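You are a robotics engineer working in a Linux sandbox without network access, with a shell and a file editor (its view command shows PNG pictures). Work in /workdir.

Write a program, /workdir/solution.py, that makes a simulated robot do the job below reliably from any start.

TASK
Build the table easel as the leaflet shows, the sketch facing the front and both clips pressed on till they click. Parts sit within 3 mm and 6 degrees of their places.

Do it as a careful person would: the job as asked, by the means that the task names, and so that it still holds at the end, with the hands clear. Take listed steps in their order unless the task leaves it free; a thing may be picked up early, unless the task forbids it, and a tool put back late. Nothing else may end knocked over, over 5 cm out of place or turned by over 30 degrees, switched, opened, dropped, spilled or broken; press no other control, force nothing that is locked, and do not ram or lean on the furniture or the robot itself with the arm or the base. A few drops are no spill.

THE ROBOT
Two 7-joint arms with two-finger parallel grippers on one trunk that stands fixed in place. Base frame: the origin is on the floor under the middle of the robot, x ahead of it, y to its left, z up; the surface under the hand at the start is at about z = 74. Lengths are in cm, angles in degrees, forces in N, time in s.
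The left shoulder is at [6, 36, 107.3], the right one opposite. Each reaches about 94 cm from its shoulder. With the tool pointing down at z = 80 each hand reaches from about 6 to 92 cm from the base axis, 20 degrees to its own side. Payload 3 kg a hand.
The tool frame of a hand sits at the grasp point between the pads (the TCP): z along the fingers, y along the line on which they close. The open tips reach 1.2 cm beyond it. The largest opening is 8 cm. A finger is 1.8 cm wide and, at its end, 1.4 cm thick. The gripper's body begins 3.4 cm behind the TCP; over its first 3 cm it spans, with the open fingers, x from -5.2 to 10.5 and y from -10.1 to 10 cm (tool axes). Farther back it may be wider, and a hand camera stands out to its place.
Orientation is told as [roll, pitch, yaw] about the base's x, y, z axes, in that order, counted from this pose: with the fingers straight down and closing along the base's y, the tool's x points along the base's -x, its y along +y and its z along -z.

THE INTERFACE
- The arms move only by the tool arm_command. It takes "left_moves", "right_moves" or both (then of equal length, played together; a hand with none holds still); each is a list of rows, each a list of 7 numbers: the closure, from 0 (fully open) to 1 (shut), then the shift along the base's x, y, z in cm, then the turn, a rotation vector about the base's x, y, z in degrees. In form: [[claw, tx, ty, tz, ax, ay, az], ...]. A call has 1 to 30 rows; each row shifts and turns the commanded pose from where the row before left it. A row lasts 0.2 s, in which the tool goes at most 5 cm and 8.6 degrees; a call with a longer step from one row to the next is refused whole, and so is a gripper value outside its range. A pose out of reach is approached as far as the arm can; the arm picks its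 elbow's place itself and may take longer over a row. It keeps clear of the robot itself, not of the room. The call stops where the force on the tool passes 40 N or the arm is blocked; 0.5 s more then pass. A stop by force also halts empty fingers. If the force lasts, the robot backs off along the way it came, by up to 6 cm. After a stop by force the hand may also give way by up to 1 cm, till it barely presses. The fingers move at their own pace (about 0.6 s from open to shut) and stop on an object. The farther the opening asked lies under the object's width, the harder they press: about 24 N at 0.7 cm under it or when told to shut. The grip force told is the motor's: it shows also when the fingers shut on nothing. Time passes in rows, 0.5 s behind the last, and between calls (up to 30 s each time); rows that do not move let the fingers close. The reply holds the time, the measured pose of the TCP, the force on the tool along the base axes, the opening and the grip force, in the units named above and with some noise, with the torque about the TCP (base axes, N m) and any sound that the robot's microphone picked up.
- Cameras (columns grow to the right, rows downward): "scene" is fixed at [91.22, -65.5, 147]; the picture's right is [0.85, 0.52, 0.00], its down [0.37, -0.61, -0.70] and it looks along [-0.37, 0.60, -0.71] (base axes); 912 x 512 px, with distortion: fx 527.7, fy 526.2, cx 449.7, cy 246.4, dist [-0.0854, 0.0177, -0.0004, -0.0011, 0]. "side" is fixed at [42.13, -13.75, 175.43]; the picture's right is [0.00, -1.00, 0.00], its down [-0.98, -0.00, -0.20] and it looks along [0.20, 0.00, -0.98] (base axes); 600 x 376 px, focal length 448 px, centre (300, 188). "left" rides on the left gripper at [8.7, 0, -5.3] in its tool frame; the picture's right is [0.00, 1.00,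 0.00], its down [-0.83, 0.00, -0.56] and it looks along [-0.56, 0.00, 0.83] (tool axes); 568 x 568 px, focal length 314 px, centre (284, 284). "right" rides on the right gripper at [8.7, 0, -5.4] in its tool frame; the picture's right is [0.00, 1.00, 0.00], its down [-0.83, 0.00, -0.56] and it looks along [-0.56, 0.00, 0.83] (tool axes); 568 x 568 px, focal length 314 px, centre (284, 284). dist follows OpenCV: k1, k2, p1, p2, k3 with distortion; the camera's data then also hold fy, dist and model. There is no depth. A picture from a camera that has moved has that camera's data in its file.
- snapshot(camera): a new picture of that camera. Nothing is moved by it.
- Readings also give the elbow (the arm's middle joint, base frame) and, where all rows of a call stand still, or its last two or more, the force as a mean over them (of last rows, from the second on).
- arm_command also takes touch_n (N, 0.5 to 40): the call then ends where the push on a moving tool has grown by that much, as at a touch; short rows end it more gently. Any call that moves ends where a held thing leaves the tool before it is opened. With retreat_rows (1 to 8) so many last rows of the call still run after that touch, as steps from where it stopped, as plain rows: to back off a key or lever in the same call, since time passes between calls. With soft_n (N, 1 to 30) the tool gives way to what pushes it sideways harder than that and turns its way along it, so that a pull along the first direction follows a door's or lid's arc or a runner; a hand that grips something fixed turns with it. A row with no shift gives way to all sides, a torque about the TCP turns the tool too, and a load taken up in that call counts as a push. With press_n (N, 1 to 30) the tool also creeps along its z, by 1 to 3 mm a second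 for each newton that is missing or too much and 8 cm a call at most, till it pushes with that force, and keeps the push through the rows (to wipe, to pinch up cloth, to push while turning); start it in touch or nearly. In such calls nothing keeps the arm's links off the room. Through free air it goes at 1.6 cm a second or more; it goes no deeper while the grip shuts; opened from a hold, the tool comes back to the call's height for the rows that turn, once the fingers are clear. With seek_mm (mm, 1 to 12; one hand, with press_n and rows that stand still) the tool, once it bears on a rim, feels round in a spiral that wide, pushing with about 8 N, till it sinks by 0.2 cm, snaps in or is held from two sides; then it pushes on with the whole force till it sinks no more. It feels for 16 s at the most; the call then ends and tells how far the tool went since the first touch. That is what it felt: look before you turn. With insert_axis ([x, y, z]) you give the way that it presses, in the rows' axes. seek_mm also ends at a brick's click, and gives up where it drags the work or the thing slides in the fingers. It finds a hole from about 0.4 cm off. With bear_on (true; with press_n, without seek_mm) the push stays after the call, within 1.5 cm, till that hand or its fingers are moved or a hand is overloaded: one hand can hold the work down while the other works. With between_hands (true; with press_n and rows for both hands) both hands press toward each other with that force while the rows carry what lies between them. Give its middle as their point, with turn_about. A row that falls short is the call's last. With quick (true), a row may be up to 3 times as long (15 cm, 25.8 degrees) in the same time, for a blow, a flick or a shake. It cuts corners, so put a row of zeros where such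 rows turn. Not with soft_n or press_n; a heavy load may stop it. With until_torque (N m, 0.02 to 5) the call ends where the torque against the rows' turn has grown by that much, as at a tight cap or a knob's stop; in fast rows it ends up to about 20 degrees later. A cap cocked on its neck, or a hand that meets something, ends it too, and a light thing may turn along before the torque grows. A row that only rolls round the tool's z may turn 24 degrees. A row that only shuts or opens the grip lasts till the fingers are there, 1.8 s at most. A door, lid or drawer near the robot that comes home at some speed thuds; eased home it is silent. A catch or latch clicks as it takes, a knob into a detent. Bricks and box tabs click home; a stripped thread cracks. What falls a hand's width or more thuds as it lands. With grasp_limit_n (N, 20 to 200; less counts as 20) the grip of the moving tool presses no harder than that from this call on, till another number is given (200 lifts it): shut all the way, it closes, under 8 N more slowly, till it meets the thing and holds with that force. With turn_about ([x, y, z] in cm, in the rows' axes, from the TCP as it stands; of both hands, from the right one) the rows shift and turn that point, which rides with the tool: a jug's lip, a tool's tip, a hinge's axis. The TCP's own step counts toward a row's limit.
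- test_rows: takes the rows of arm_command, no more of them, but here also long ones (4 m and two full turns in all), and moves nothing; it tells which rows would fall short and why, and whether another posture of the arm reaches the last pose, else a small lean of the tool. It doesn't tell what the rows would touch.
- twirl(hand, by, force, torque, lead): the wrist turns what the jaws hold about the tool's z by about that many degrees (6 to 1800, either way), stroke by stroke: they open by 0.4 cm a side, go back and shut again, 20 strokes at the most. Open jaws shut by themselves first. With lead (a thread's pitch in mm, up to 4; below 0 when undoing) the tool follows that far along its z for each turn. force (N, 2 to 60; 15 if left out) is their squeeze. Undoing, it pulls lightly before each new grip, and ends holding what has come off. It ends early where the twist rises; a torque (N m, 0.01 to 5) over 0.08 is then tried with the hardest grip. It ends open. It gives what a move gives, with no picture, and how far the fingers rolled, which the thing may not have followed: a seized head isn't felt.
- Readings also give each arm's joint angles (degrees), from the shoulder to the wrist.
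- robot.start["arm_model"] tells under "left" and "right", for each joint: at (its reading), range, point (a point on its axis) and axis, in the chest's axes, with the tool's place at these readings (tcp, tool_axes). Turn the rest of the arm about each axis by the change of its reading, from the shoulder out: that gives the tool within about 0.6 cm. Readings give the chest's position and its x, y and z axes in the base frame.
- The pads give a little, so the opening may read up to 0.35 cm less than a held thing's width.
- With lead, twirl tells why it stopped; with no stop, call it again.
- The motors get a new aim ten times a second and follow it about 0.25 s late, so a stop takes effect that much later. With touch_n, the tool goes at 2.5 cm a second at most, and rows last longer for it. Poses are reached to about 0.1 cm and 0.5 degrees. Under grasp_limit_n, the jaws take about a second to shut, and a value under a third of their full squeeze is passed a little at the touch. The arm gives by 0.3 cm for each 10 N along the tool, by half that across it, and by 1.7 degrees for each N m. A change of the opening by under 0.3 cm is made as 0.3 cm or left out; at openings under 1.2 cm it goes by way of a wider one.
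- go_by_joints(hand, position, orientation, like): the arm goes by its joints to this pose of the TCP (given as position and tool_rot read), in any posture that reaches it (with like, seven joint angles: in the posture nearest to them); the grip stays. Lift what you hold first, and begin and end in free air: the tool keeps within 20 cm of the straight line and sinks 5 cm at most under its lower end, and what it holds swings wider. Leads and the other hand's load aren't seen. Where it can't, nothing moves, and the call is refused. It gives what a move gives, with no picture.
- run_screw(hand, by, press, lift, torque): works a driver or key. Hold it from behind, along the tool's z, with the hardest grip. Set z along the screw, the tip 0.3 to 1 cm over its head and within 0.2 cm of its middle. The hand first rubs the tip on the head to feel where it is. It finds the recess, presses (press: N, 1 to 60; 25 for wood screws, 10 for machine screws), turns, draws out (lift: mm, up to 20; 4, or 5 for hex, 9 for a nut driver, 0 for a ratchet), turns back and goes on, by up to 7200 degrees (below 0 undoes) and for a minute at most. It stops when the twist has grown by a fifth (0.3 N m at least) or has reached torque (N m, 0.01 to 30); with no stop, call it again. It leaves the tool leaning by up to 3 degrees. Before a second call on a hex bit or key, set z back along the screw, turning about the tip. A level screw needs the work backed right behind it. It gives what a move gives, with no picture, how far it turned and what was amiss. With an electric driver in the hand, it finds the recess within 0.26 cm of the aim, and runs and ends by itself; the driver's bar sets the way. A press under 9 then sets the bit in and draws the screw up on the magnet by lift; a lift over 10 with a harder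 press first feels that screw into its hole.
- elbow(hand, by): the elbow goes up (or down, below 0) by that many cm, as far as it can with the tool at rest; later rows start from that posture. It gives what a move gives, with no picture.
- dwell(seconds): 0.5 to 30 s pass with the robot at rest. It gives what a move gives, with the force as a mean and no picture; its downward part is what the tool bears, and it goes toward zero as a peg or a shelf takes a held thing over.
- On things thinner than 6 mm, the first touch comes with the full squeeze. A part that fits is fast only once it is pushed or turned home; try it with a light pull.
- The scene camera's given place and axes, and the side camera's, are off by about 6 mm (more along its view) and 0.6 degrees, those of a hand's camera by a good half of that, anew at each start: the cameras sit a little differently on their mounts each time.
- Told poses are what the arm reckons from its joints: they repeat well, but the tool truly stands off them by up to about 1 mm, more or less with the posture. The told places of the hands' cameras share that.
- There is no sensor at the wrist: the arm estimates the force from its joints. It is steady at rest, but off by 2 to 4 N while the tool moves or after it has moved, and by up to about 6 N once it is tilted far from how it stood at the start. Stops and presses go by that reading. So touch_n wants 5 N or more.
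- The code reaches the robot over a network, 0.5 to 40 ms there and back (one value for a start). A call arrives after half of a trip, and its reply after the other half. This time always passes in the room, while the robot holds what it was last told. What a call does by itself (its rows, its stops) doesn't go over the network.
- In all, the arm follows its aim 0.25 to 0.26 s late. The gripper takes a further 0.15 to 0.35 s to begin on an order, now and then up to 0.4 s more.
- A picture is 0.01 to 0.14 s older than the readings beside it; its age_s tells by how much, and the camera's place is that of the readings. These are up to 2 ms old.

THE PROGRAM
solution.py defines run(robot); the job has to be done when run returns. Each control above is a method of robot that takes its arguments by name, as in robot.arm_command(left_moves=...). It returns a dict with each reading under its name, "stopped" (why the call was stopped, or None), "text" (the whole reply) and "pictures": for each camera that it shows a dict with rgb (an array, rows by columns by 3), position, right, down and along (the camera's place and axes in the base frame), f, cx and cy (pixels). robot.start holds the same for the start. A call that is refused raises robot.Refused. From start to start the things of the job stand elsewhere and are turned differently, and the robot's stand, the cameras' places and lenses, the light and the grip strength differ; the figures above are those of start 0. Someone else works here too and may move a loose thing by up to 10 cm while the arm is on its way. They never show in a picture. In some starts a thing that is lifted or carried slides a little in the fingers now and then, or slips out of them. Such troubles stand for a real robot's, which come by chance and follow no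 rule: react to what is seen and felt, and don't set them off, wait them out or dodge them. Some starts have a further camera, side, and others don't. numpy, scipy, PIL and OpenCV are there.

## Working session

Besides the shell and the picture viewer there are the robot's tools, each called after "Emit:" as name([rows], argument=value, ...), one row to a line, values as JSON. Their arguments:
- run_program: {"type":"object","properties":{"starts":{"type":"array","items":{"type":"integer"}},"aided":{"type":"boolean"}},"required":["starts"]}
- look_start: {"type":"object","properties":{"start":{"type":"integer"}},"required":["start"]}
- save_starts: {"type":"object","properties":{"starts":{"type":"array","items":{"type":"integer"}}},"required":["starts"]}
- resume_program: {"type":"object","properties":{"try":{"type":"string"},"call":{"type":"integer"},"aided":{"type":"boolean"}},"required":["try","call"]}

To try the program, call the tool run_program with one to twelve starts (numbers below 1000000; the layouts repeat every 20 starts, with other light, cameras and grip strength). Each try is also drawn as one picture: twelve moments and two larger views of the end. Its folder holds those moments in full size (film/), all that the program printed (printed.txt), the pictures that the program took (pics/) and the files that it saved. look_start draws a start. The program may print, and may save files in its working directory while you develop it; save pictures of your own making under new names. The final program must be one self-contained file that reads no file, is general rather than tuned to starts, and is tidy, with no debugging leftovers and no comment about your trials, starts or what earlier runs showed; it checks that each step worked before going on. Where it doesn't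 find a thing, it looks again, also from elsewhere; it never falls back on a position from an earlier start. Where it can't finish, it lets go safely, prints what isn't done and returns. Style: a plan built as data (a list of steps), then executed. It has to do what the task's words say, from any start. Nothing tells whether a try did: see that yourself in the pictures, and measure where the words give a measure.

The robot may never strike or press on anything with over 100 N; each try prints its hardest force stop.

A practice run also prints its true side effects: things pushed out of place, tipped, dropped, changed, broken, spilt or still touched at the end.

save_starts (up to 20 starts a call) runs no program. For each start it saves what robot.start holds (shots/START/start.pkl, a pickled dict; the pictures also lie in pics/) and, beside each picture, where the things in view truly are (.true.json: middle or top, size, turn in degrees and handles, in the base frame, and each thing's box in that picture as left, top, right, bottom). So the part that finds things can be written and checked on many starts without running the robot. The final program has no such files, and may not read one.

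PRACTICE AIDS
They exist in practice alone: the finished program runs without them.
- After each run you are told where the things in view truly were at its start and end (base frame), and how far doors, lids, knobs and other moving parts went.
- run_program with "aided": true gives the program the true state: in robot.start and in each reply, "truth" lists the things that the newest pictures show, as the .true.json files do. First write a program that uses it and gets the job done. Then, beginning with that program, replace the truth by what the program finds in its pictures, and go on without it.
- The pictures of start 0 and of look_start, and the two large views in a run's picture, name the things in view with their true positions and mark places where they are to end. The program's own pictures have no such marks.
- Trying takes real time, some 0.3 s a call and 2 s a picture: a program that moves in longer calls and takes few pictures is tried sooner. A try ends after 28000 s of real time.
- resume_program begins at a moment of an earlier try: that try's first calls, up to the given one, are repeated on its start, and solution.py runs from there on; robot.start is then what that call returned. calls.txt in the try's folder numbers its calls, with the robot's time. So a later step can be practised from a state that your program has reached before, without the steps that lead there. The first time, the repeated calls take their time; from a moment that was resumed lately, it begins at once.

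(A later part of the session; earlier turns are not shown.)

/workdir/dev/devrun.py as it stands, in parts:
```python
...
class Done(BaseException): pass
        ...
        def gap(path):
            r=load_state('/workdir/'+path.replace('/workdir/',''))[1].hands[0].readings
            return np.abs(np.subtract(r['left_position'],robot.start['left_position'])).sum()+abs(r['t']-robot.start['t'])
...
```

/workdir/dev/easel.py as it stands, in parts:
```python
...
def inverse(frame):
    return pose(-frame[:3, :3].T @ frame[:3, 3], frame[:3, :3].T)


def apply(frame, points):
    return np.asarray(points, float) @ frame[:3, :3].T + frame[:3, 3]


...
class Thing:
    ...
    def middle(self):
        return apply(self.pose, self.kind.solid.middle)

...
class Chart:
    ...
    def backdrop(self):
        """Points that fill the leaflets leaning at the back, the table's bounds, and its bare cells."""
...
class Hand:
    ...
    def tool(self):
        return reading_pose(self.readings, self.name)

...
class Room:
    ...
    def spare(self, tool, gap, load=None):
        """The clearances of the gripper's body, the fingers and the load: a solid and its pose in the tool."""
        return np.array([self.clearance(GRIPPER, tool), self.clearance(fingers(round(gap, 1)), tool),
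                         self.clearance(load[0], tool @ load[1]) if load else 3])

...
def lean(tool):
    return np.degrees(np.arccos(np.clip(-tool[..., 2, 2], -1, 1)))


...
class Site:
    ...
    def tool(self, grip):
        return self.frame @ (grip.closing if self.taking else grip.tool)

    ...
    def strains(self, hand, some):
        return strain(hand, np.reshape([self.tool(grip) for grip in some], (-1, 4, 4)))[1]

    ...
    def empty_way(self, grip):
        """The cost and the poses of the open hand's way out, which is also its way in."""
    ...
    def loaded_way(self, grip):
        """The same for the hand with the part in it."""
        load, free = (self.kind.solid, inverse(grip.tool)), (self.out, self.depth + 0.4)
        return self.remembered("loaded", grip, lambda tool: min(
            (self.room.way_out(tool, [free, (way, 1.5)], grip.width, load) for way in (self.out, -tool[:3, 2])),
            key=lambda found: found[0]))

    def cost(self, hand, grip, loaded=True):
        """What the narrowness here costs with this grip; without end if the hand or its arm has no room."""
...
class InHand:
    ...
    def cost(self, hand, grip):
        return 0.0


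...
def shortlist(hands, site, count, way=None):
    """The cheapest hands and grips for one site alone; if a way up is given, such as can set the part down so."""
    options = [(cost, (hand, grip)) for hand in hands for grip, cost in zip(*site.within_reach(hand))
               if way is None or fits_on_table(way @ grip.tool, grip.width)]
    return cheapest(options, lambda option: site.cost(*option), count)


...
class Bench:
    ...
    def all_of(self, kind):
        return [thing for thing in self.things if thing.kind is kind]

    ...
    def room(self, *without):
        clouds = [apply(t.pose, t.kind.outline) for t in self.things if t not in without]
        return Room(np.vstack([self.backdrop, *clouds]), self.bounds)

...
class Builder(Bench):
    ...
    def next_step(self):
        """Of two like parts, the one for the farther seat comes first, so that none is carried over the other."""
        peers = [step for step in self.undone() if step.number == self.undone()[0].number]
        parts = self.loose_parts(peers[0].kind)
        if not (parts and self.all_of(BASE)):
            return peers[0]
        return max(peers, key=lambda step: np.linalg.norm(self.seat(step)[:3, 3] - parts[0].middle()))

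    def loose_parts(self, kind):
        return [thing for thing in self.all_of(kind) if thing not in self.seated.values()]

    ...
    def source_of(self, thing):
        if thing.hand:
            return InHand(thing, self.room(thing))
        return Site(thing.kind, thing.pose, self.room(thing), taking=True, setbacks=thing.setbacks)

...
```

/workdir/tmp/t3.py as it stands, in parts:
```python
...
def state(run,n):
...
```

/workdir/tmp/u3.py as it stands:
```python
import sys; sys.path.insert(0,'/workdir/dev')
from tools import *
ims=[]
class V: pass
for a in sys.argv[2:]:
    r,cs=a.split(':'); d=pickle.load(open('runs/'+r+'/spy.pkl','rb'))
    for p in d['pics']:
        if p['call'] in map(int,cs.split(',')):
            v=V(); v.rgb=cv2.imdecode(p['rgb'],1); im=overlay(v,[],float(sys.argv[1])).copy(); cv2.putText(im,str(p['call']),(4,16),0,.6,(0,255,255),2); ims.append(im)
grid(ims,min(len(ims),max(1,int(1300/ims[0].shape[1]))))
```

View /workdir/runs/051_start176/film.png

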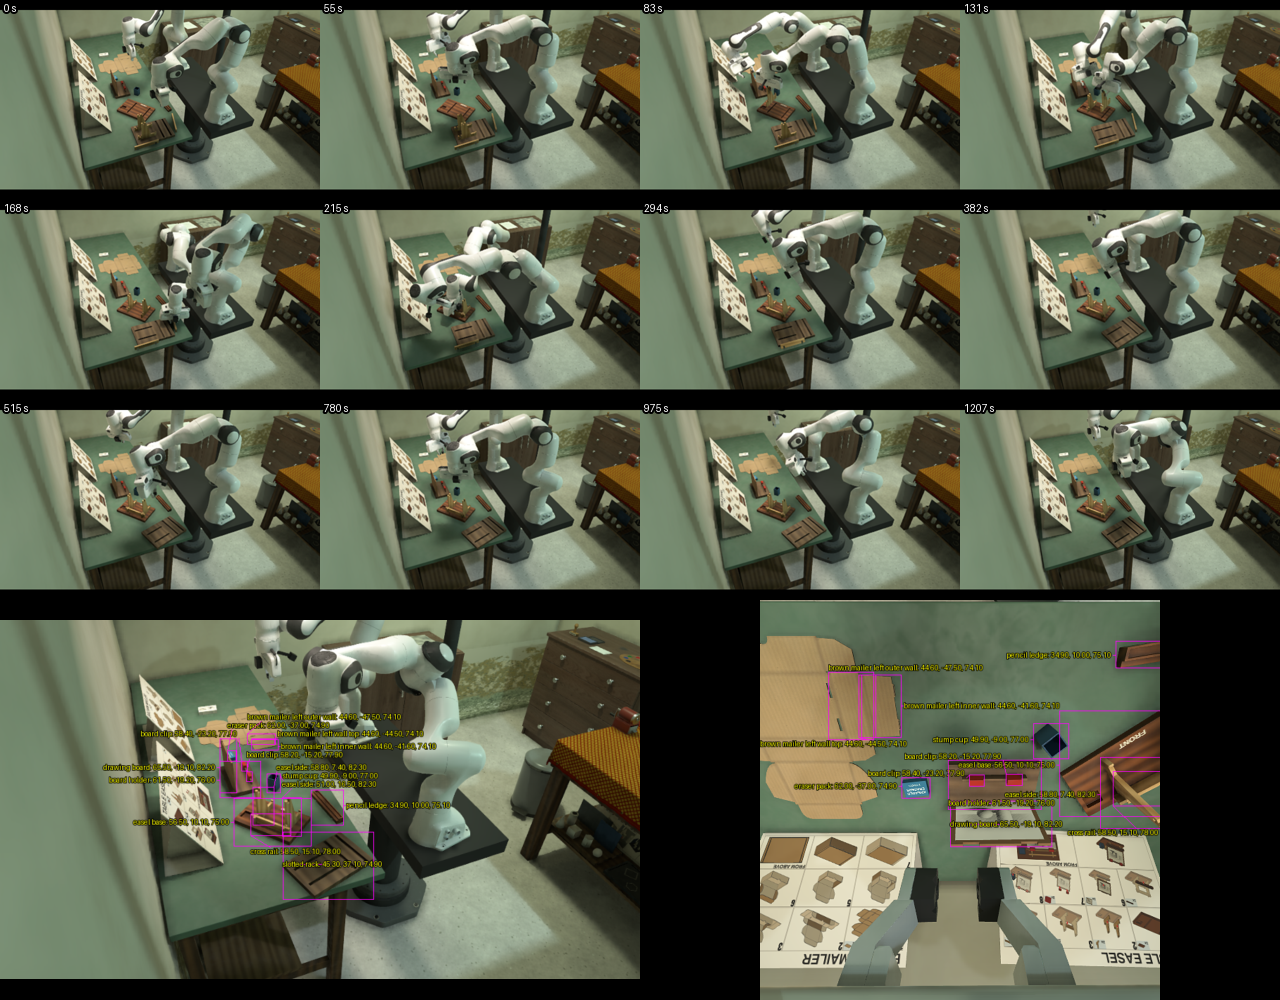

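```bash
cd /workdir; python3 tmp/u3.py 0.75 051_start176:161,167,208,215,3,7; cat tmp/u2.py; cat tmp/t3.py | head -60
```

```text
import sys,time; sys.path.insert(0,'/workdir/tmp')
from t3 import *
def show(run,n,drop=None):
    b,view=state(run,n); t0=time.time()
    if drop: drop(b)
    step=b.next_step()
    try:
        t,src,m=b.choose(step)
        print(run,step.name,t.middle().round(1),m.action,m.hand.name,m.grip.tool[:3,3].round(1),round(lean(m.site.tool(m.grip))),apply(m.site.frame,t.kind.solid.middle).round(1),yaw_of(m.site.frame@inverse(t.pose)),m.onward and (m.onward.tool[:3,3].round(1),round(lean(m.site.tool(m.onward)))),round(time.time()-t0))
    except Trouble as e: print(run,step.name,e,round(time.time()-t0))
if __name__=='__main__':
  if len(sys.argv)>1:
    for a in sys.argv[1:]: show('runs/'+a.split(':')[0],int(a.split(':')[1]))
  else:
    for run,n in [('runs/028_start3',111),('runs/027_start5',210),('runs/028_start6',115),('runs/028_start12',115)]: show(run,n)
    show('runs/028_start3',111,lambda b:b.forget(b.all_of(RAIL)[0]))
import sys; sys.path.insert(0,'/workdir/dev')
from tools import *
import devrun
def state(run,n):
    _,b=devrun.load_state(f'{run}/state_{n}.pkl')
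    d=pickle.load(open(run+'/spy.pkl','rb')); H={h.name:h for h in b.hands}; V={}
    for p in d['pics']:
        p=dict(p); p['rgb']=cv2.imdecode(p['rgb'],1); V[p['call']]=(p,H[p['arm']])
    def view(c):
        for n_,name,k,o in d['calls']:
            if n_<c and name!='snapshot': b.hands[0].readings.update(o)
        if c not in V: return None
        return View(V[c][0],V[c][1])
    return b,view
```

View /workdir/tmp/a.png

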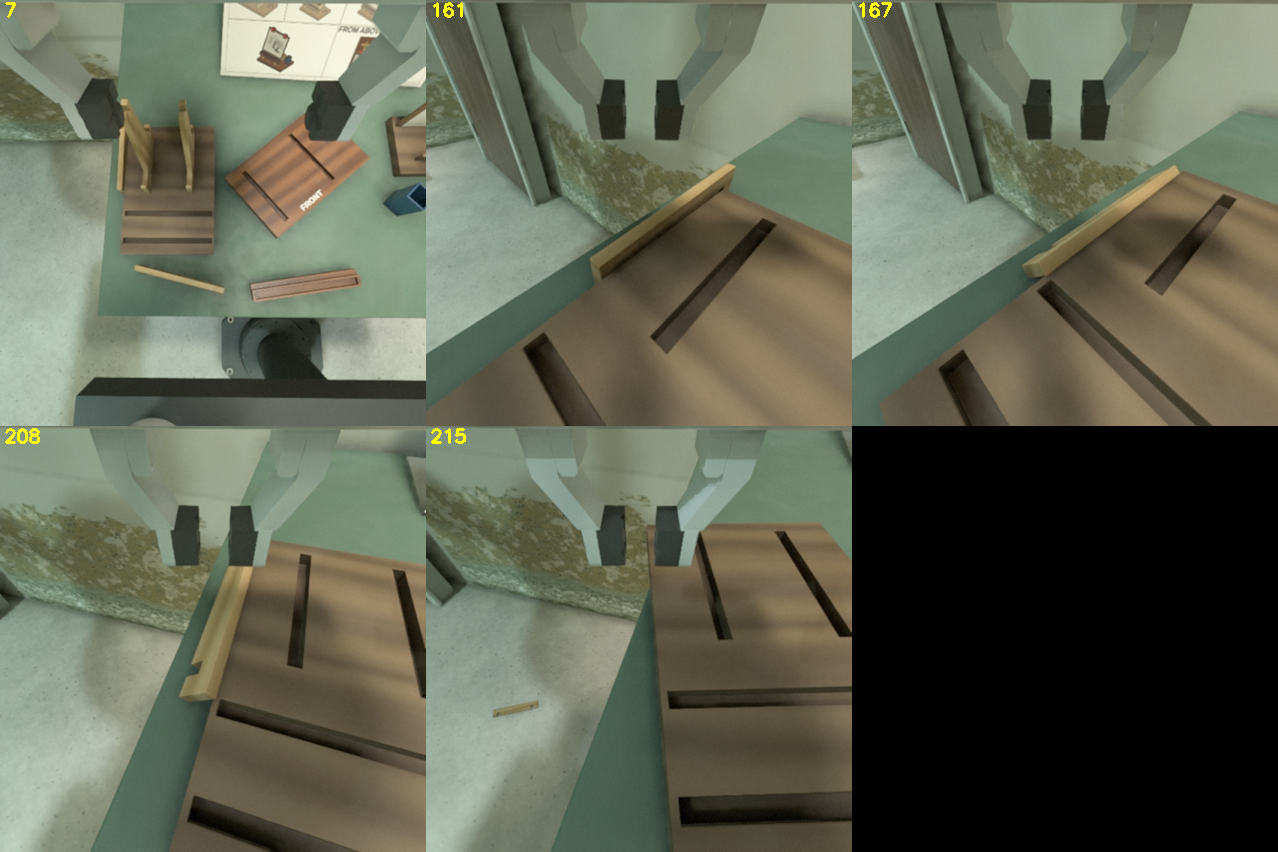

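```bash
cd /workdir; for s in 16 36 56 76 96 116 176; do for d in runs/*_start$s; do [ -f $d/log.txt ] && { echo $d; grep -E "way (top|low) rail|found (rail|rack)" $d/log.txt | cut -c1-150; }; done; done; cat src/g_room.py
```

```text
runs/028_start16
20 22s found rack 0.85 [52.5 34.55 74.99] [0 0 1]
20 22s found rail 0.88 [35.8 32.21 75.48] [0 0.02 1]
20 22s found rail 0.77 [59.78 43.88 75.43] [0 0.04 1]
91 132s way low rail right [-0.6 0 1.8] 0.9 0.13 [58.58 15.04 76.63] None
143 199s way top rail left [7.5 0 1.8] 0.9 0.16 [56.5 13.38 86.92] None
296 405s found rail 0.74 [58.52 15.1 78.07] [0 0 1]
296 405s found rail 0.64 [56.49 13.39 88.43] [0 0.02 1]
runs/036_start36
20 24s found rack 0.86 [52.5 34.59 75] [0 0 1]
20 24s found rail 0.9 [35.78 32.21 75.49] [0 0.01 1]
20 24s found rail 0.77 [59.74 43.95 75.41] [0 0.02 1]
97 143s way low rail put in right [-0.6 0 1.8] 0.9 0.13 [58.56 15.09 76.66] None
151 212s way top rail put in left [7.5 0 1.8] 0.9 0.05 [56.59 13.45 87.06] None
runs/038_start56
20 22s found rack 0.82 [52.54 34.52 74.97] [0 0 1]
20 22s found rail 0.79 [59.76 43.84 75.43] [0 0.01 1]
20 22s found rail 0.78 [35.86 32.1 75.43] [0 0 1]
97 142s way low rail put in right [-0.6 0 1.8] 0.9 0.17 [58.57 14.99 76.65] None
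171 230s way top rail put in left [7.5 0 1.8] 0.9 0.09 [56.6 13.38 87.07] None
runs/042_start76
20 23s found rack 0.85 [52.52 34.51 74.94] [0 0 1]
20 23s found rail 0.88 [35.84 32.13 75.48] [0 0.02 1]
20 23s found rail 0.78 [59.78 43.83 75.38] [0 0.01 1]
97 140s way low rail put in right [-0.6 0 1.8] 0.9 0.24 [58.53 15.04 76.6] None
153 211s way top rail put in left [7.5 0 1.8] 0.9 0.07 [56.59 13.42 87.04] None
runs/048_start96
20 25s found rack 0.86 [52.53 34.59 74.96] [0 0 1]
20 25s found rail 0.84 [35.82 32.23 75.42] [0 0.01 1]
20 25s found rail 0.72 [59.8 43.93 75.41] [0 0.03 1]
163 247s way low rail put in right [-0.6 0 1.8] 0.9 0.21 [58.54 15.11 76.54] None
216 312s way top rail put in left [7.5 0 1.8] 0.9 0.09 [56.58 13.36 86.94] None
402 477s way top rail set down left [7.51 0 1.78] 0.9 16.23 [70 37.2 74] None
413 494s way top rail put in left [0 0 1.8] 0.9 0.72 [56.32 13.51 87.02] None
runs/049_start116
24 25s found rack 0.77 [52.59 34.51 74.97] [-0.01 0 1]
24 25s found rail 0.87 [35.91 32.11 75.45] [0 0.02 1]
24 25s found rail 0.79 [59.84 43.78 75.52] [0 0.02 1]
109 141s way low rail put in right [-0.6 0 1.8] 0.9 0.23 [58.54 14.98 76.63] None
162 207s way top rail put in left [7.5 0 1.8] 0.9 0.09 [56.64 13.39 87.02] None
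runs/051_start176
24 24s found rack 0.87 [52.54 34.54 75.02] [0 0 1]
24 24s found rail 0.76 [35.85 32.1 75.45] [0 0.02 1]
24 24s found rail 0.72 [59.76 43.85 75.51] [0 0.02 1]
101 147s way low rail put in right [-0.6 0 1.8] 0.9 0.27 [58.55 14.99 76.68] None
154 218s way top rail drag left [-3.96 0.44 4.71] 0 17 [55.3 44.71 74.12] None
203 314s way top rail drag left [4.32 -1.9 3.6] 0 0 [46.03 46.81 74.32] None


# ---------------------------------------------------------------------------- keeping clear

GRIPPER_POINTS = GRIPPER.outline(1.0)
BALL = 6.5
ROOMY = 1.5


def arm_balls(chain, posture):
    """The middles of balls that cover the wrist and the forearm."""
    (tool,), (points,), (axes,) = chain.forward(posture[None])
    wrist, forearm = points[4], unit(points[3] - points[4])
    spots = [wrist + along * forearm + across * axes[5] for along in (0, 9) for across in (-5, 0, 5)]
    return np.array(spots + [wrist + 18 * forearm, wrist + 27 * forearm, points[3], apply(tool, -20 * Z)])


@functools.cache
def finger_points(gap):
    return fingers(gap).outline(0.4)


def arm_points(chain, posture, tool, gap):
    """Points over a whole arm, for the other one to keep clear of."""
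    ball = BALL * unit(Solid([block((-1, 1), (-1, 1), (-1, 1))]).skin(0.5)[0])
    return np.vstack([apply(tool, GRIPPER_POINTS), apply(tool, finger_points(round(gap, 1))),
                      *(middle + ball for middle in arm_balls(chain, posture))])


class Room:
    """What a hand and its load must keep clear of: the table, the wall and a cloud of points."""

    def __init__(self, points, bounds, grace=0.0):
        self.points, self.bounds, self.grace = points, bounds, grace

    def plus(self, *clouds):
        return Room(np.vstack([self.points, *clouds]), self.bounds, self.grace)

    def eased(self):
        """The same room with narrower margins, so that a plan under way is not given up for a hair's breadth."""
        return Room(self.points, self.bounds, 0.12)

    def inland(self, points):
        """How far points lie within the table's open edges."""
        return np.minimum(points[..., 0] - self.bounds.front, self.bounds.left - points[..., 1])

    def clearance(self, solid, frame, enough=3.0):
        """The distance of a solid at this pose from everything, as far as it is less than enough."""
        corners = apply(frame, solid.corners)
        near = self.points
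        for axis, low, high in zip((2, 1, 0), corners.min(0)[::-1] - enough, corners.max(0)[::-1] + enough):
            near = near[(near[:, axis] > low) & (near[:, axis] < high)]
        return min(corners[:, 2].min() - TABLE + 0.1, self.bounds.wall - 1.5 - corners[:, 0].max(),
                   solid.distance(apply(inverse(frame), near)).min(initial=enough))

    def arm_clearance(self, chain, posture):
        balls = arm_balls(chain, posture)
        near = self.points[self.points[:, 2] > balls[:, 2].min() - BALL - 3]
        nearest = cdist(balls, near).min() if len(near) else np.inf
        return min(nearest, balls[:, 2].min() - TABLE, self.bounds.wall - balls[:, 0].max()) - BALL

    def spare(self, tool, gap, load=None):
        """The clearances of the gripper's body, the fingers and the load: a solid and its pose in the tool."""
        return np.array([self.clearance(GRIPPER, tool), self.clearance(fingers(round(gap, 1)), tool),
                         self.clearance(load[0], tool @ load[1]) if load else 3])

    def way_out(self, tool, legs, gap, load=None):
        """Follows legs, each a direction and a length, and goes on along the last until there is room.

        Gives the cost of the way's narrowness and the poses at its bends and its end.
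        """
        tightest, path = self.spare(tool, gap, load), []
        least = np.array([0.3, 0.12, min(-0.2, tightest[2] - 0.1)]) - self.grace
        for direction, length in legs:
            last = len(path) == len(legs) - 1
            for far in np.arange(0, 24 + 25 * self.grace if last else length, 1.5):
                spare = self.spare(shifted(tool, far * direction), gap, load)
                tightest = np.minimum(tightest, spare)
                if (tightest < least).any():
                    return np.inf, None
                if last and far >= length and spare.min() >= ROOMY:
                    cost = np.maximum((ROOMY, 0.45, -1) - tightest, 0) ** 2 @ (0.6, 6, 0) + far / 50
                    return cost, path + [shifted(tool, far * direction)]
            tool = shifted(tool, length * direction)
            path.append(tool)
        return np.inf, None

    def routes(self, hand, goal, gap, load=None):
        """Tool poses along ways to a goal that keep clear: the best first, and one for each detour."""
        chain, start = hand.chain, hand.tool
        detours, ways = arches(hand, goal)
        if not len(ways):
            return

        def leeway(tool, posture):
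            return np.r_[self.spare(tool, gap, load), self.arm_clearance(chain, posture)]
        at_ends = leeway(start, ways[0, 0]) - 0.4, np.maximum(leeway(goal, ways[0, -1]) - 0.4, 0)
        order = np.argsort(self.hazard(chain, ways, load) + 12 * (detours > 0))
        for margin in (2.5, 1.0):
            offered = set()
            for i in (i for i in order if detours[i] not in offered):
                tools, postures = traced(chain, start, goal, ways[i])
                needed = np.minimum(margin, np.minimum(*(
                    spare + 0.1 * np.linalg.norm(tools[:, :3, 3] - end[:3, 3], axis=1)[:, None]
                    for spare, end in zip(at_ends, (start, goal)))))
                coarse_first = np.argsort(np.arange(len(tools)) % 8, kind="stable")
                if all((leeway(tools[j], postures[j]) >= needed[j]).all() for j in coarse_first):
                    offered.add(detours[i])
                    yield thinned([start, *tools[:-1], goal])

    def hazard(self, chain, ways, load):
        """The length of each way. A stretch counts more if it skims the table, or carries high or near an edge."""
        postures = np.linspace(ways[:, :-1], ways[:, 1:], 6, axis=2).reshape(len(ways), -1, 7)
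        tools = chain.forward(postures.reshape(-1, 7))[0].reshape(len(ways), -1, 4, 4)
        steps = np.linalg.norm(np.diff(tools[..., 3], axis=1), axis=-1) + np.abs(np.diff(postures, axis=1)).max(-1) / 10
        solid, frame = load or (fingers(0.0), np.eye(4))
        corners = tools[:, 1:, :3] @ np.c_[apply(frame, solid.box), np.ones(8)].T
        height, inland = corners[:, :, 2].min(-1) - TABLE, self.inland(corners.mean(-1))
        excess = [(7 - height) / 4] + [(height - 8) / 6, (0.8 * height + 4 - inland) / 4, 4 * (3 - inland)] * bool(load)
        return (steps * (1 + np.maximum(excess, 0).sum(0))).sum(1)


def arches(hand, goal):
    """Ways to a goal at several heights and by several detours: for each the detour's number and five postures.

    A way leaves its start and comes to its goal upright or aslant, and in between it may bulge to one side.
    """
    chain, start, none = hand.chain, hand.tool, np.zeros(3)
    (last,), (reached,) = chain.solve([goal], margin=2.0)
    if not reached:
        return [], []
    aside = unit(np.cross(Z, (goal - start)[:3, 3]))
    outs = (none, 16 * hand.outward * Y, -10 * start[:3, 2], 10 * hand.outward * Y - 10 * X, 8 * X)
    detours = [(out, none) for out in outs] + [(none, far * aside) for far in (10, -10, 20, -20)]
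    detours = [(*detour, slant) for slant in (none, -8 * goal[:3, 2]) for detour in detours]
    heights = np.arange(min(start[2, 3], goal[2, 3]), 128, 4)
    numbers, ups, bulges, overs = zip(*(
        (number, raised(shifted(start, out), height), bulge, raised(shifted(goal, slant), height))
        for number, (out, bulge, slant) in enumerate(detours) for height in heights))
    firsts, lasts = np.tile(hand.posture, (len(numbers), 1)), np.tile(last, (len(numbers), 1))
    ups, overs = chain.solve(ups, firsts, margin=2.0)[0], chain.solve(overs, lasts, margin=2.0)[0]
    middles = (ups + overs) / 2
    middles = chain.solve(list(map(shifted, chain.forward(middles)[0], bulges)), middles, margin=2.0)[0]
    return np.array(numbers), np.stack([firsts, ups, middles, overs, lasts], axis=1)


def raised(tool, height):
    return shifted(tool, Z * max(height - tool[2, 3], 0))


def traced(chain, start, goal, way):
    """Tool poses and postures all along a way. Its first and last legs are straight, the others go by the joints."""
    rise, *swings, sink = (np.linspace(a, b, int(np.abs(b - a).max() / 2) + 2)[1:] for a, b in zip(way, way[1:]))
    up, *across = chain.forward(np.vstack([rise[-1:], *swings]))[0]
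    tools = [between(start, up, (i + 1) / len(rise)) for i in range(len(rise))] + across
    tools += [between(across[-1], goal, (i + 1) / len(sink)) for i in range(len(sink))]
    return np.array(tools), np.vstack([rise, *swings, sink])


def thinned(path):
    """As few of a path's poses as leave each step within one row."""
    kept = [path[0]]
    for here, after in zip(path[1:], path[2:]):
        far, angle = difference(kept[-1], after)
        if far > 4.2 or angle > 7.8:
            kept.append(here)
    return kept[1:] + [path[-1]]
```

```bash
cd /workdir; cat > tmp/q13.py <<'E'
import sys,time; sys.path.insert(0,'/workdir/tmp')
from t3 import *
for a in sys.argv[1:]:
    b,view=state('runs/'+a.split(':')[0],int(a.split(':')[1]))
    step=b.next_step(); t=b.loose_parts(step.kind)[0]; print(a,step.name,t.middle().round(2))
    src=b.source_of(t)
    rack=b.all_of(RACK)[0]
    print('rail in rack',apply(inverse(rack.pose)@t.pose,t.kind.solid.corners).round(2).min(0),apply(inverse(rack.pose)@t.pose,t.kind.solid.corners).round(2).max(0))
    near=b.backdrop[np.linalg.norm(b.backdrop-t.middle(),axis=1)<16]; print('backdrop near',len(near), near[::max(1,len(near)//12)].round(1).tolist(), b.bounds)
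    for c,(h,g) in shortlist(b.hands,src,8): print(round(c,1),h.name,g.tool[:3,3].round(1),round(lean(src.tool(g))), src.room.spare(src.tool(g),src.gap(g)).round(2))
    for g in src.grips:
        if lean(src.tool(g))<2.5 and g.tool[2,3]>1.5 and abs(g.tool[0,3])>2: print(g.tool[:3,3].round(1),g.cost,src.room.spare(src.tool(g),src.gap(g)).round(2),src.empty_way(g)[0],src.loaded_way(g)[0],[round(src.cost(h,g),1) for h in b.hands],[round(src.strains(h,[g])[0],1) for h in b.hands])
E
python3 tmp/q13.py 051_start176:154 049_start116:162
```

```text
051_start176:154 top rail [59.73 43.9  75.52]
rail in rack [-10.03  -0.8   -0.06] [-8.59 15.22  2.77]
backdrop near 518 [[52.6, 46.8, 74.0], [57.4, 46.8, 82.0], [62.5, 48.4, 75.6], [55.8, 48.4, 85.2], [60.9, 50.0, 77.2], [59.3, 50.0, 86.8], [64.4, 51.6, 78.8], [56.5, 53.2, 74.0], [61.3, 53.2, 82.0], [58.4, 54.8, 77.2], [54.0, 56.4, 74.0], [54.8, 56.4, 83.6], [58.4, 59.6, 77.2]] Bounds(front=np.float64(29.59999999999996), left=np.float64(61.200000000001864), wall=np.float64(99.1999999999997))
[-3.   0.   1.8] 0.8999999999999999 [-2.29 -0.3   3.  ] inf inf [inf, inf] [np.float64(0.0), np.float64(inf)]
[-3.   0.   1.8] 0.8999999999999999 [-2.29 -0.3   3.  ] inf inf [inf, inf] [np.float64(0.0), np.float64(inf)]
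[-3.   0.   2.6] 1.2999999999999998 [-2.08 -0.3   3.  ] inf inf [inf, inf] [np.float64(0.0), np.float64(inf)]
[-3.   0.   2.6] 1.2999999999999998 [-2.08 -0.3   3.  ] inf inf [inf, inf] [np.float64(0.0), np.float64(inf)]
[3.  0.  1.8] 0.8999999999999999 [-2.46 -0.57  3.  ] inf inf [inf, inf] [np.float64(0.0), np.float64(inf)]
[3.  0.  1.8] 0.8999999999999999 [-2.46 -0.57  3.  ] inf inf [inf, inf] [np.float64(0.0), np.float64(inf)]
[3.  0.  2.6] 1.2999999999999998 [-2.37 -0.48  3.  ] inf inf [inf, inf] [np.float64(0.0), np.float64(inf)]
[3.  0.  2.6] 1.2999999999999998 [-2.37 -0.48  3.  ] inf inf [inf, inf] [np.float64(0.0), np.float64(inf)]
[-7.5  0.   1.8] 2.25 [-0.96 -0.32  3.  ] inf inf [inf, inf] [np.float64(0.0), np.float64(inf)]
[-7.5  0.   1.8] 2.25 [-0.96 -0.32  3.  ] inf inf [inf, inf] [np.float64(0.0), np.float64(inf)]
[-7.5  0.   2.6] 2.65 [-0.59 -0.32  3.  ] inf inf [inf, inf] [np.float64(0.0), np.float64(inf)]
[-7.5  0.   2.6] 2.65 [-0.59 -0.32  3.  ] inf inf [inf, inf] [np.float64(0.0), np.float64(inf)]
[7.5 0.  1.8] 2.25 [-2.45 -0.14  3.  ] inf inf [inf, inf] [np.float64(0.0), np.float64(inf)]
[7.5 0.  1.8] 2.25 [-2.45 -0.14  3.  ] inf inf [inf, inf] [np.float64(0.0), np.float64(inf)]
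[7.5 0.  2.6] 2.65 [-2.55 -0.09  3.  ] inf inf [inf, inf] [np.float64(0.0), np.float64(inf)]
[7.5 0.  2.6] 2.65 [-2.55 -0.09  3.  ] inf inf [inf, inf] [np.float64(0.0), np.float64(inf)]
049_start116:162 top rail [59.79 43.82 75.51]
rail in rack [-10.    -0.8   -0.02] [-8.59 15.22  2.8 ]
backdrop near 0 [] Bounds(front=np.float64(29.999999999999957), left=np.float64(46.400000000001654), wall=np.float64(99.1999999999997))
2.4 left [7.5 0.  1.8] 1 [3.   0.76 3.  ]
2.4 left [7.5 0.  1.8] 1 [3.   0.76 3.  ]
2.4 left [7.5 0.  1.8] 8 [3.   0.66 3.  ]
2.4 left [7.5 0.  1.8] 8 [3.   0.66 3.  ]
2.4 left [7.5 0.  1.8] 8 [2.56 0.66 3.  ]
2.5 left [7.5 0.  1.8] 8 [2.68 0.66 3.  ]
2.6 left [7.5 0.  1.8] 15 [3.   0.57 3.  ]
2.6 left [7.5 0.  1.8] 15 [3.   0.57 3.  ]
[-3.   0.   1.8] 0.8999999999999999 [ 3.   -0.29  3.  ] inf inf [inf, inf] [np.float64(0.0), np.float64(inf)]
[-3.   0.   1.8] 0.8999999999999999 [ 3.   -0.29  3.  ] inf inf [inf, inf] [np.float64(0.0), np.float64(inf)]
[-3.   0.   2.6] 1.2999999999999998 [ 3.   -0.29  3.  ] inf inf [inf, inf] [np.float64(0.0), np.float64(inf)]
[-3.   0.   2.6] 1.2999999999999998 [ 3.   -0.29  3.  ] inf inf [inf, inf] [np.float64(0.0), np.float64(inf)]
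[3.  0.  1.8] 0.8999999999999999 [ 3.   -0.47  3.  ] inf inf [inf, inf] [np.float64(0.0), np.float64(inf)]
[3.  0.  1.8] 0.8999999999999999 [ 3.   -0.47  3.  ] inf inf [inf, inf] [np.float64(0.0), np.float64(inf)]
[3.  0.  2.6] 1.2999999999999998 [ 3.   -0.43  3.  ] inf inf [inf, inf] [np.float64(0.0), np.float64(inf)]
[3.  0.  2.6] 1.2999999999999998 [ 3.   -0.43  3.  ] inf inf [inf, inf] [np.float64(0.0), np.float64(inf)]
[-7.5  0.   1.8] 2.25 [ 3.   -0.34  3.  ] inf inf [inf, inf] [np.float64(0.0), np.float64(inf)]
[-7.5  0.   1.8] 2.25 [ 3.   -0.34  3.  ] inf inf [inf, inf] [np.float64(0.0), np.float64(inf)]
[-7.5  0.   2.6] 2.65 [ 3.   -0.34  3.  ] inf inf [inf, inf] [np.float64(0.0), np.float64(inf)]
[-7.5  0.   2.6] 2.65 [ 3.   -0.34  3.  ] inf inf [inf, inf] [np.float64(0.0), np.float64(inf)]
[7.5 0.  1.8] 2.25 [3.   0.76 3.  ] 0.12 0.03 [np.float64(0.2), inf] [np.float64(0.0), np.float64(inf)]
[7.5 0.  1.8] 2.25 [3.   0.76 3.  ] 0.12 0.03 [np.float64(0.2), inf] [np.float64(0.0), np.float64(inf)]
[7.5 0.  2.6] 2.65 [3.   1.33 3.  ] 0.12 0.03 [np.float64(0.2), inf] [np.float64(0.0), np.float64(inf)]
[7.5 0.  2.6] 2.65 [3.   1.33 3.  ] 0.12 0.03 [np.float64(0.2), inf] [np.float64(0.0), np.float64(inf)]
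```

```bash
cd /workdir; cat src/e_find.py src/c_view.py
```

```text
# ---------------------------------------------------------------------------- finding things

CELL = 0.4
# Where the table top ends: the x of its front edge, the y of its left one, and the x of the wall behind it.
Bounds = namedtuple("Bounds", "front left wall")
FACES_UP = [np.eye(3), turn(X, 90), turn(X, -90), turn(X, 180), turn(Y, 90), turn(Y, -90)]


def table_shade(views):
    """The table's shade in one camera: that of the greenest part of what lies before the robot."""
    cells = np.array(list(itertools.product(range(40, 90), range(-35, 35), [TABLE])))
    shades = []
    for view in views:
        points = apply(inverse(view.camera()), cells)
        shades.append(sample(view.shades(), view.project(points[Fit([], {}, []).visible(view, points)])[None])[0])
    shades = np.vstack(shades)
    shade = np.median(shades[shades[:, 0] < np.percentile(shades[:, 0], 30)], axis=0)
    return np.median(shades[np.abs(shades - shade)[:, :2].max(1) < 0.07], axis=0)


def resting(kind):
    """The different ways in which a part can lie on a level top, each with its middle over the origin."""
    ways = []
    for axes in FACES_UP:
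        size = np.abs(axes) @ (kind.solid.high - kind.solid.low)
        same = any(np.allclose(axes[2] @ twin[:3, :3], way[2, :3]) for way in ways for twin in kind.twins)
        if size[2] < 4 * size[:2].min() and not same:
            ways.append(pose(Z * size[2] / 2 - axes @ kind.solid.middle, axes))
    return ways


def ways_up(kind, upright):
    """The same with those that look alike, as far as the part lies (0) or stands on its head (-1) in them."""
    return [way @ twin for way in resting(kind) for twin in kind.twins if round(way[2, 2]) == upright]


def tipped(kind, way):
    """A way up; for a small part also the same on one of its edges, from which it drops back when it is let go."""
    tips = itertools.product((X, Y), (14, -14)) if kind.solid.radius < 5 else ()
    frames = [pose(axes=turn(*tip)) @ way for tip in tips]
    return [way] + [shifted(frame, -Z * apply(frame, kind.solid.corners)[:, 2].min()) for frame in frames]


def settled(kind, frame):
    """The pose in which a part comes to rest on the table when it is let go a little askew."""
    up = frame[:3, :3] @ np.round(frame[2, :3] / np.abs(frame[2, :3]).max() * 0.501)
    edge = min(apply(frame, kind.solid.corners), key=lambda corner: corner[2])
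    return pose((*edge[:2], TABLE), Rotation.align_vectors([Z], [up])[0].as_matrix()) @ pose(-edge) @ frame


def half_turned(kind, frame, axis):
    return frame @ pose(kind.solid.middle, turn(axis, 180)) @ pose(-kind.solid.middle)


def apart(kind, a, b):
    """How far a part's corners lie apart in two poses; a turn that leaves it looking the same doesn't count."""
    box = kind.solid.box
    return min(np.linalg.norm(apply(a @ twin, box) - apply(b, box), axis=1).max() for twin in kind.twins)


def nearest_twin(kind, a, b):
    """Of the turns that leave a part looking the same, the one that takes pose a nearest to b."""
    return min(kind.twins, key=lambda twin: difference(a @ twin, b)[1])


def crowded(thing, scene, share):
    """Whether more than this share of a thing would lie in the bulk of another one."""
    for other in scene:
        points = apply(inverse(other.pose) @ thing.pose, thing.kind.skin[::7])
        if other.hand is None and (other.kind.solid.distance(points) < 0.05).mean() > share:
            return True
    return False


class Chart:
    """What several pictures show on level planes over the table, as far as no known thing hides it."""

    def __init__(self, views, scene, x=(18, 116), y=(-70, 62)):
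        self.views, self.scene = views, scene
        self.cells = np.stack(np.meshgrid(np.arange(*x, CELL), np.arange(*y, CELL), [0.0], indexing="ij"), -1)[:, :, 0]
        self.depths = []
        for view in views:
            pixels = np.stack(np.meshgrid(*(np.arange(0.0, n, 4) for n in view.rgb.shape[1::-1])), -1)
            depth = first_hit(Fit([], {}, scene).hiders(view), view.rays(pixels).reshape(-1, 3))
            depth = np.minimum(depth, 500).reshape(pixels.shape[:2]).astype(np.float32)
            self.depths.append(cv2.erode(depth, np.ones((3, 3))))

    def agreed(self, colour, height):
        """How well the pictures agree that each cell at this height is of this material.

        Bare table speaks more against it than another colour does, which may be something in front.
        """
        logs, count = -0.5, 0.25
        for view, depth in zip(self.views, self.depths):
            points = apply(inverse(view.camera()), self.cells + Z * height)
            pixels = view.project(points)
            seen = view.contains(pixels) & (points[..., 2] > 2) & (points[..., 2] < sample(depth, pixels / 4) + 1)
            likeness = np.maximum(view.likeness(colour, pixels), 0.3 - 0.22 * view.likeness("table", pixels))
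            logs, count = logs + seen * np.log(likeness), count + seen
        return np.exp(logs / count)

    def guesses(self, kind, ways, floors, count):
        """The poses at which the part's footprint best matches its colour."""
        found = []
        for way, floor in itertools.product(ways, floors):
            middle = apply(way, kind.solid.middle)
            layer = self.agreed(kind.colour, floor + middle[2]).astype(np.float32)
            half = int((kind.solid.radius + 2) / CELL)
            for yaw in range(0, 360, 4):
                placed = pose(axes=turn(Z, yaw)) @ way
                scores = cv2.filter2D(layer, -1, footprint(kind, placed, half), borderType=cv2.BORDER_REPLICATE)
                peaks = np.argwhere((scores == cv2.dilate(scores, np.ones((7, 7)))) & (scores > 0.12))
                for i, j in sorted(peaks, key=lambda at: -scores[tuple(at)])[:4]:
                    found.append((scores[i, j], shifted(placed, self.cells[i, j] + Z * floor)))
        return self.distinct(kind, [frame for _, frame in sorted(found, key=lambda entry: -entry[0])], count)

    def distinct(self, kind, frames, count):
        """The first of these poses that differ from each other and that no known thing rules out."""
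        kept = []
        for frame in frames:
            if (len(kept) < count and all(apart(kind, frame, other) > 0.25 * kind.solid.radius for other in kept)
                    and not crowded(Thing(kind, frame), self.scene, 0.3)):
                kept.append(frame)
        return kept

    def cover(self, kind, frames, border):
        """For each pose, how much more the part's faces show its colours than a border round its box does."""
        rng, edges = np.random.default_rng(0), kind.solid.box[BLOCK_EDGES]
        lengths = np.linalg.norm(edges[:, 1] - edges[:, 0], axis=1)
        starts, ends = rng.choice(edges, 48, p=lengths / lengths.sum()).transpose(1, 0, 2)
        faces, rims = rng.choice(kind.skin, 24), starts + rng.random((48, 1)) * (ends - starts)
        juts = unit(np.sign(((starts + ends) / 2 - kind.solid.middle).round(3)))
        inner, outer = np.zeros((2, 2, len(frames)))
        colours = [kind.colour, "paper"] if kind.papered.any() else [kind.colour]
        for view, depth in zip(self.views, self.depths):
            seen = inverse(view.camera()) @ frames
            across = unit(np.cross(ends - starts, rims + seen[:, None, :3, 3] @ seen[:, :3, :3]))
            jut = (across * juts).sum(-1, keepdims=True)
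            for sums, points, counts in ((inner, faces, 1.0),
                                         (outer, rims + border * np.sign(jut) * across, np.abs(jut[..., 0]) > 0.7)):
                points = points @ seen[:, :3, :3].transpose(0, 2, 1) + seen[:, None, :3, 3]
                pixels = view.project(points)
                counts = counts * view.contains(pixels) * (points[..., 2] < sample(depth, pixels / 4) + 1)
                likeness = np.max([view.likeness(colour, pixels) for colour in colours], axis=0)
                sums += (counts * likeness).sum(1), counts.sum(1)
        return inner[0] / (inner[1] + 12) - (outer[0] + 5) / (outer[1] + 10)

    def tumbled(self, kind, place, count):
        """Poses at any tilt near a place. Broods of random ones are bred till they match the part's colours.

        As the colours hardly tell which way round the part lies, each pose comes with its three half turns.
        """
        rng, middle = np.random.default_rng(0), kind.solid.middle
        corners = kind.solid.box - middle
        levers = 0.7 * np.sqrt(kind.solid.radius ** 2 - corners[0] ** 2)
        spins, middles = Rotation.random(20000, rng), rng.normal((*place[:2], TABLE + 1), (11, 11, 3), (20000, 3))
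        for broods, step in zip((48, 32, 24, 16, 16, 12, 12, 12, count), np.geomspace(2.0, 0.25, 9)):
            frames = np.tile(np.eye(4), (len(middles), 1, 1))
            frames[:, :3, :3] = spins.as_matrix()
            middles[:, 2] = np.maximum(middles[:, 2], TABLE - (frames[:, 2, :3] @ corners.T).min(1))
            frames[:, :3, 3] = middles - spins.apply(middle)
            scores = np.concatenate([self.cover(kind, some, 0.3 + step / 2) for some in np.array_split(frames, 8)])
            best = self.distinct(kind, frames[np.argsort(-scores)], broods)
            parents = np.repeat(best, 3000 // broods, axis=0)
            shifts, turns = rng.normal(size=(2, len(parents), 3)) * step * rng.random((len(parents), 1))
            spins = Rotation.from_matrix(parents[:, :3, :3]) * Rotation.from_rotvec(turns / levers)
            middles = parents[:, :3, :3] @ middle + parents[:, :3, 3] + shifts
        return [half_turned(kind, frame, axis) for frame in best for axis in (0 * X, X, Y, Z)]

    def backdrop(self):
        """Points that fill the leaflets leaning at the back, the table's bounds, and its bare cells."""
        patches, _ = ndimage.label(ndimage.binary_erosion(self.agreed("table", TABLE) > 0.62))
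        central = patches[:, np.abs(self.cells[0, :, 1]) < 25]
        bare = np.isin(patches, np.flatnonzero(np.bincount(central.ravel()) * CELL ** 2 > 20)) & (patches > 0)
        pale = cv2.blur(np.float32(self.agreed("paper", TABLE) > 0.4), (5, 11)) > 0.5
        xs, ys = self.cells[:, 0, 0], self.cells[0, :, 1]
        rows = np.flatnonzero(bare.sum(0) * CELL > 5)
        fronts = np.full(len(ys), np.inf)
        for row in rows:
            ground = np.flatnonzero(bare[:, row])
            behind = np.flatnonzero(pale[:, row] & (xs > xs[ground[5]] + 25))
            fronts[row] = xs[behind[0] if len(behind) else ground[-1]]
        wall = np.percentile(fronts[rows], 92)
        fronts = ndimage.minimum_filter(ndimage.grey_opening(ndimage.median_filter(fronts, 31), 31), 9) - 0.6
        for x, y, _ in (point for thing in self.scene for point in apply(thing.pose, thing.kind.outline[::5])):
            fronts[np.abs(ys - y) < 2] = np.maximum(fronts[np.abs(ys - y) < 2], x + 0.5)
        points = [(x, y, TABLE + z) for y, front in zip(ys[::4], fronts[::4]) if front < wall - 5
                  for z in np.arange(0, 29, 1.6) for x in np.arange(front + z / 1.65, min(front + 22, wall), 2.5)]
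        bounds = Bounds(np.median(xs[bare[:, rows].argmax(0)]), ys[rows[-1]], wall)
        return np.reshape(points, (-1, 3)), bounds, self.cells[bare][:, :2]


def footprint(kind, frame, half):
    """Weights for matching: positive under the part, negative in a ring around it."""
    under = np.zeros((2 * half + 1,) * 2, np.uint8)
    for corners in apply(frame, kind.solid.blocks):
        hull = cv2.convexHull(np.rint(16 * (corners[:, 1::-1] / CELL + half)).astype(np.int32))
        cv2.fillConvexPoly(under, hull, 1, shift=4)
    away = cv2.distanceTransform(1 - under, cv2.DIST_L2, 3) * CELL
    ring = (away > 0.5) & (away < 1.8)
    return np.float32(under / under.sum() - ring / ring.sum())


def mount_error(hand, cm, degrees):
    return Unknown(pose(hand.mount[:3, 3]), cm, degrees)


def pixels_for(cm, thing, views):
    """How many pixels this length takes up at the thing, in the nearest picture."""
    return int(np.clip(max(cm * v.f / np.linalg.norm(v.camera()[:3, 3] - thing.middle()) for v in views), 8, 30))


def recognise(kind, guesses, views, scene, load=(), hands=(), askew=False):
    """Fits a part with its load at each guessed pose; gives the best quality and its fit.

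    The cameras of the given hands are adjusted too. A part that may be askew is free to tip and rise.
    """
    best = 0.0, None
    for frame in guesses:
        thing = Thing(kind, frame)
        if askew:
            for cm, degrees in ((1.0, 10), (0.6, 6)):
                Fit(views, {thing: loose(thing, cm, degrees)}, scene).search(30).refine().commit()
        unknowns = {thing: (loose if askew else at_rest)(thing, 0.7, min(15, 30 / kind.solid.radius))}
        unknowns.update({hand: mount_error(hand, 0.35, 0.3) for hand in hands})
        riders = {Thing(rider, frame @ seat): thing for rider, seat in load}
        fit = Fit(views, unknowns, scene, riders).search(pixels_for(2.2, thing, views)).refine()
        if kind is CUP and frame[2, 2] * (1 if fit.open_above(thing) else -1) < -0.9:
            thing.frame = half_turned(kind, thing.frame, X)
        if not crowded(Thing(kind, fit.motion(thing) @ thing.frame), scene, 0.4):
            best = max(best, (fit.quality(thing), fit), key=lambda entry: entry[0])
    return best


# ---------------------------------------------------------------------------- things and pictures

TABLE = 74.0
# Shades of each material: logarithms of red to green, blue to green and brightness, against the table's.
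SHADES = {
    "table": [(0, 0, 0), (0, 0, -0.6), (0.04, 0.02, 0.25)],
    "paper": [(0.18, 0.05, 0.7), (0.18, 0.03, 0.2), (0.17, 0.03, -0.5), (0.14, 0, -1.3)],
    "red wood": [(0.55, -0.15, -0.2), (0.48, -0.06, -0.1), (0.4, 0.02, 0.1), (0.32, 0.08, 0.35),
                 (0.55, -0.2, -1.0), (0.68, -0.2, -1.2), (0.45, -0.2, -1.3)],
    "pale wood": [(0.34, -0.18, 0.3), (0.36, -0.25, -0.1), (0.38, -0.33, -0.4), (0.36, -0.35, -0.9)],
    "brown wood": [(0.39, -0.12, 0), (0.4, -0.24, -0.6), (0.31, -0.09, -0.45), (0.39, -0.29, -0.95)],
    "dark wood": [(0.34, -0.05, -0.2), (0.35, -0.1, -0.6), (0.35, -0.2, -0.9), (0.33, -0.18, -1.3)],
    "red": [(0.62, 0.12, 0.3), (0.78, 0.08, 0.1), (0.93, 0.03, -0.1), (1.08, 0, -0.2), (1.25, -0.05, -0.3),
            (0.9, -0.15, -0.9), (1.08, -0.18, -1.0), (1.27, -0.2, -1.0)],
    "blue": [(-0.03, 0.27, -0.1), (-0.15, 0.38, -0.4), (-0.33, 0.47, -0.7), (-0.28, 0.32, -1.1), (-0.2, 0.17, -1.6)],
}
SHADE_SPREAD = np.float32([0.06, 0.06, 0.35])


class Thing:
    """One part and where it is believed to be: on its own, or in a hand."""

    def __init__(self, kind, frame):
        self.kind, self.frame, self.hand, self.grip = kind, frame, None, None
        self.setbacks = []

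    @property
    def pose(self):
        return self.hand.tool @ self.frame if self.hand else self.frame

    def middle(self):
        return apply(self.pose, self.kind.solid.middle)

    def pass_to(self, hand):
        self.frame, self.hand = inverse(hand.tool) @ self.pose if hand else self.pose, hand


GRIPPER = Solid([
    taper((-3.2, 3.2), (-10.3, 10.3), (-11, -3.4), top_x=(-2.1, 2.1)),
    block((-5.3, -2), (-1.6, 1.6), (-8.3, -4.5)),
    block((7.3, 11.2), (-1.4, 1.4), (-8.4, -4.4)),
    taper((2, 5), (-0.6, 0.6), (-10.2, -6.6), top_x=(7, 9)),
    block((-4.5, 4.5), (-4.5, 4.5), (-22, -11)),
    block((-3.2, 3.2), (-8.6, 8.6), (-16, -11))])
PALM = Solid([block((-2.2, 2.4), (-11, 11), (-6, -3.2))])


@functools.cache
def fingers(gap, margin=0.0):
    y, m = gap / 2, margin
    return Solid(mirrored([block((-0.9 - m, 0.9 + m), (y - m, y + 1.4 + m), (-1.0 - m, 1.2 + m)),
                           taper((-1.05 - m, 1.05 + m), (y + 1.0 - m, y + 2.6 + m), (-3.6, -1.0),
                                 top_x=(-0.9 - m, 0.9 + m), top_y=(y + 0.6 - m, y + 1.5 + m))]))


def camera_pose(picture):
    axes = np.c_[picture["right"], picture["down"], picture["along"]]
    return pose(picture["position"], Rotation.from_matrix(axes).as_matrix())


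class View:
    """A picture from a hand's camera."""

    def __init__(self, picture, hand):
        self.hand, self.f = hand, picture["f"]
        self.centre = np.array([picture["cx"], picture["cy"]]) - 0.5
        self.rgb = np.ascontiguousarray(picture["rgb"], np.uint8)
        self.tool = pose(hand.tool[:3, 3], (camera_pose(picture) @ inverse(hand.told_mount))[:3, :3])
        self.partner_tool = hand.partner.tool
        self.fingers, self.partner_fingers = (fingers(round(each.gap, 1), 0.12) for each in (hand, hand.partner))
        self.likenesses = None

    def camera(self):
        return self.tool @ self.hand.mount

    def project(self, points):
        return self.centre + self.f * points[..., :2] / np.maximum(points[..., 2:], 0.5)

    def rays(self, pixels):
        return np.concatenate([(pixels - self.centre) / self.f, np.ones_like(pixels[..., :1])], axis=-1)

    def contains(self, pixels, border=5):
        return ((pixels > border) & (pixels < np.array(self.rgb.shape[1::-1]) - 1 - border)).all(-1)

    def shades(self):
        logs = np.log(cv2.GaussianBlur(np.float32(self.rgb), (0, 0), 0.8) + 8)
        return logs @ np.float32([[1, 0, 1 / 3], [-1, -1, 1 / 3], [0, 1, 1 / 3]])

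    def likeness(self, colour, pixels):
        """How much the picture looks like this material at these places, from 0 to 1."""
        if self.likenesses is None:
            shades = (self.shades() - np.float32(self.hand.table_shade)).reshape(-1, 3) / SHADE_SPREAD
            square, odds = (shades * shades) @ np.ones(3, np.float32), {}
            for name, typical in SHADES.items():
                nearest = np.min([t @ t - shades @ (2 * t) for t in np.float32(typical) / SHADE_SPREAD], axis=0)
                odds[name] = (1 + (square + nearest).reshape(self.rgb.shape[:2]) / 5) ** -4
            best = np.max(list(odds.values()), axis=0) + 1e-3
            self.likenesses = {name: np.uint8(255 * value / best + 0.5) for name, value in odds.items()}
        return sample(self.likenesses[colour], pixels) / 255

    def edges_near(self, pixels, normals, reach, colour, inside):
        """The offsets and strengths of the strongest edges on the line across each point."""
        steps = np.arange(-reach - 3, reach + 4)
        lines = pixels[:, None] + steps[:, None] * normals[:, None]
        along = (normals @ [[0, 1], [-1, 0]])[:, None]
        profile = sum(sample(self.rgb, lines + k * along) for k in (-1.5, 0, 1.5)) / 3
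        slope = np.linalg.norm(profile[:, 3:-1] - profile[:, 1:-3], axis=-1)
        before, here, after = slope[:, :-2], slope[:, 1:-1], slope[:, 2:]
        peak = (here >= before) & (here > after) & self.contains(lines[:, 3:-3], 1)
        offsets = steps[3:-3] + 0.5 * (before - after) / np.minimum(before - 2 * here + after, -1e-3) * peak
        contrast = (here / (8 + 0.08 * np.linalg.norm(profile[:, 3:-3], axis=-1))) ** 2
        like = self.likeness(colour, lines)
        strengths = peak * contrast / (1 + contrast)
        for side, within in zip((like[:, :-6] + like[:, 1:-5], like[:, 5:-1] + like[:, 6:]), inside):
            strengths = strengths * np.where(within[:, None], 0.3 + 0.35 * side, 1 - 0.15 * side)
        best = np.argsort(-strengths, axis=1)[:, :3 + reach // 4]
        return np.take_along_axis(offsets, best, 1), np.take_along_axis(strengths, best, 1)


def sample(image, pixels):
    """The image's values at a two-dimensional array of pixel places."""
    return np.float32(cv2.remap(image, np.float32(pixels), None, cv2.INTER_LINEAR))


def first_hit(solids, rays):
    """Where rays from the camera first meet one of these solids, each given with its pose in the camera."""
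    first, ways = np.full(len(rays), np.inf), unit(rays)
    for solid, frame in solids:
        centre = apply(frame, solid.middle)
        near = centre @ centre - (ways @ centre) ** 2 < solid.radius ** 2
        if near.any():
            first[near] = np.minimum(first[near], solid.hit(inverse(frame)[:3, 3], rays[near] @ frame[:3, :3]))
    return first
```

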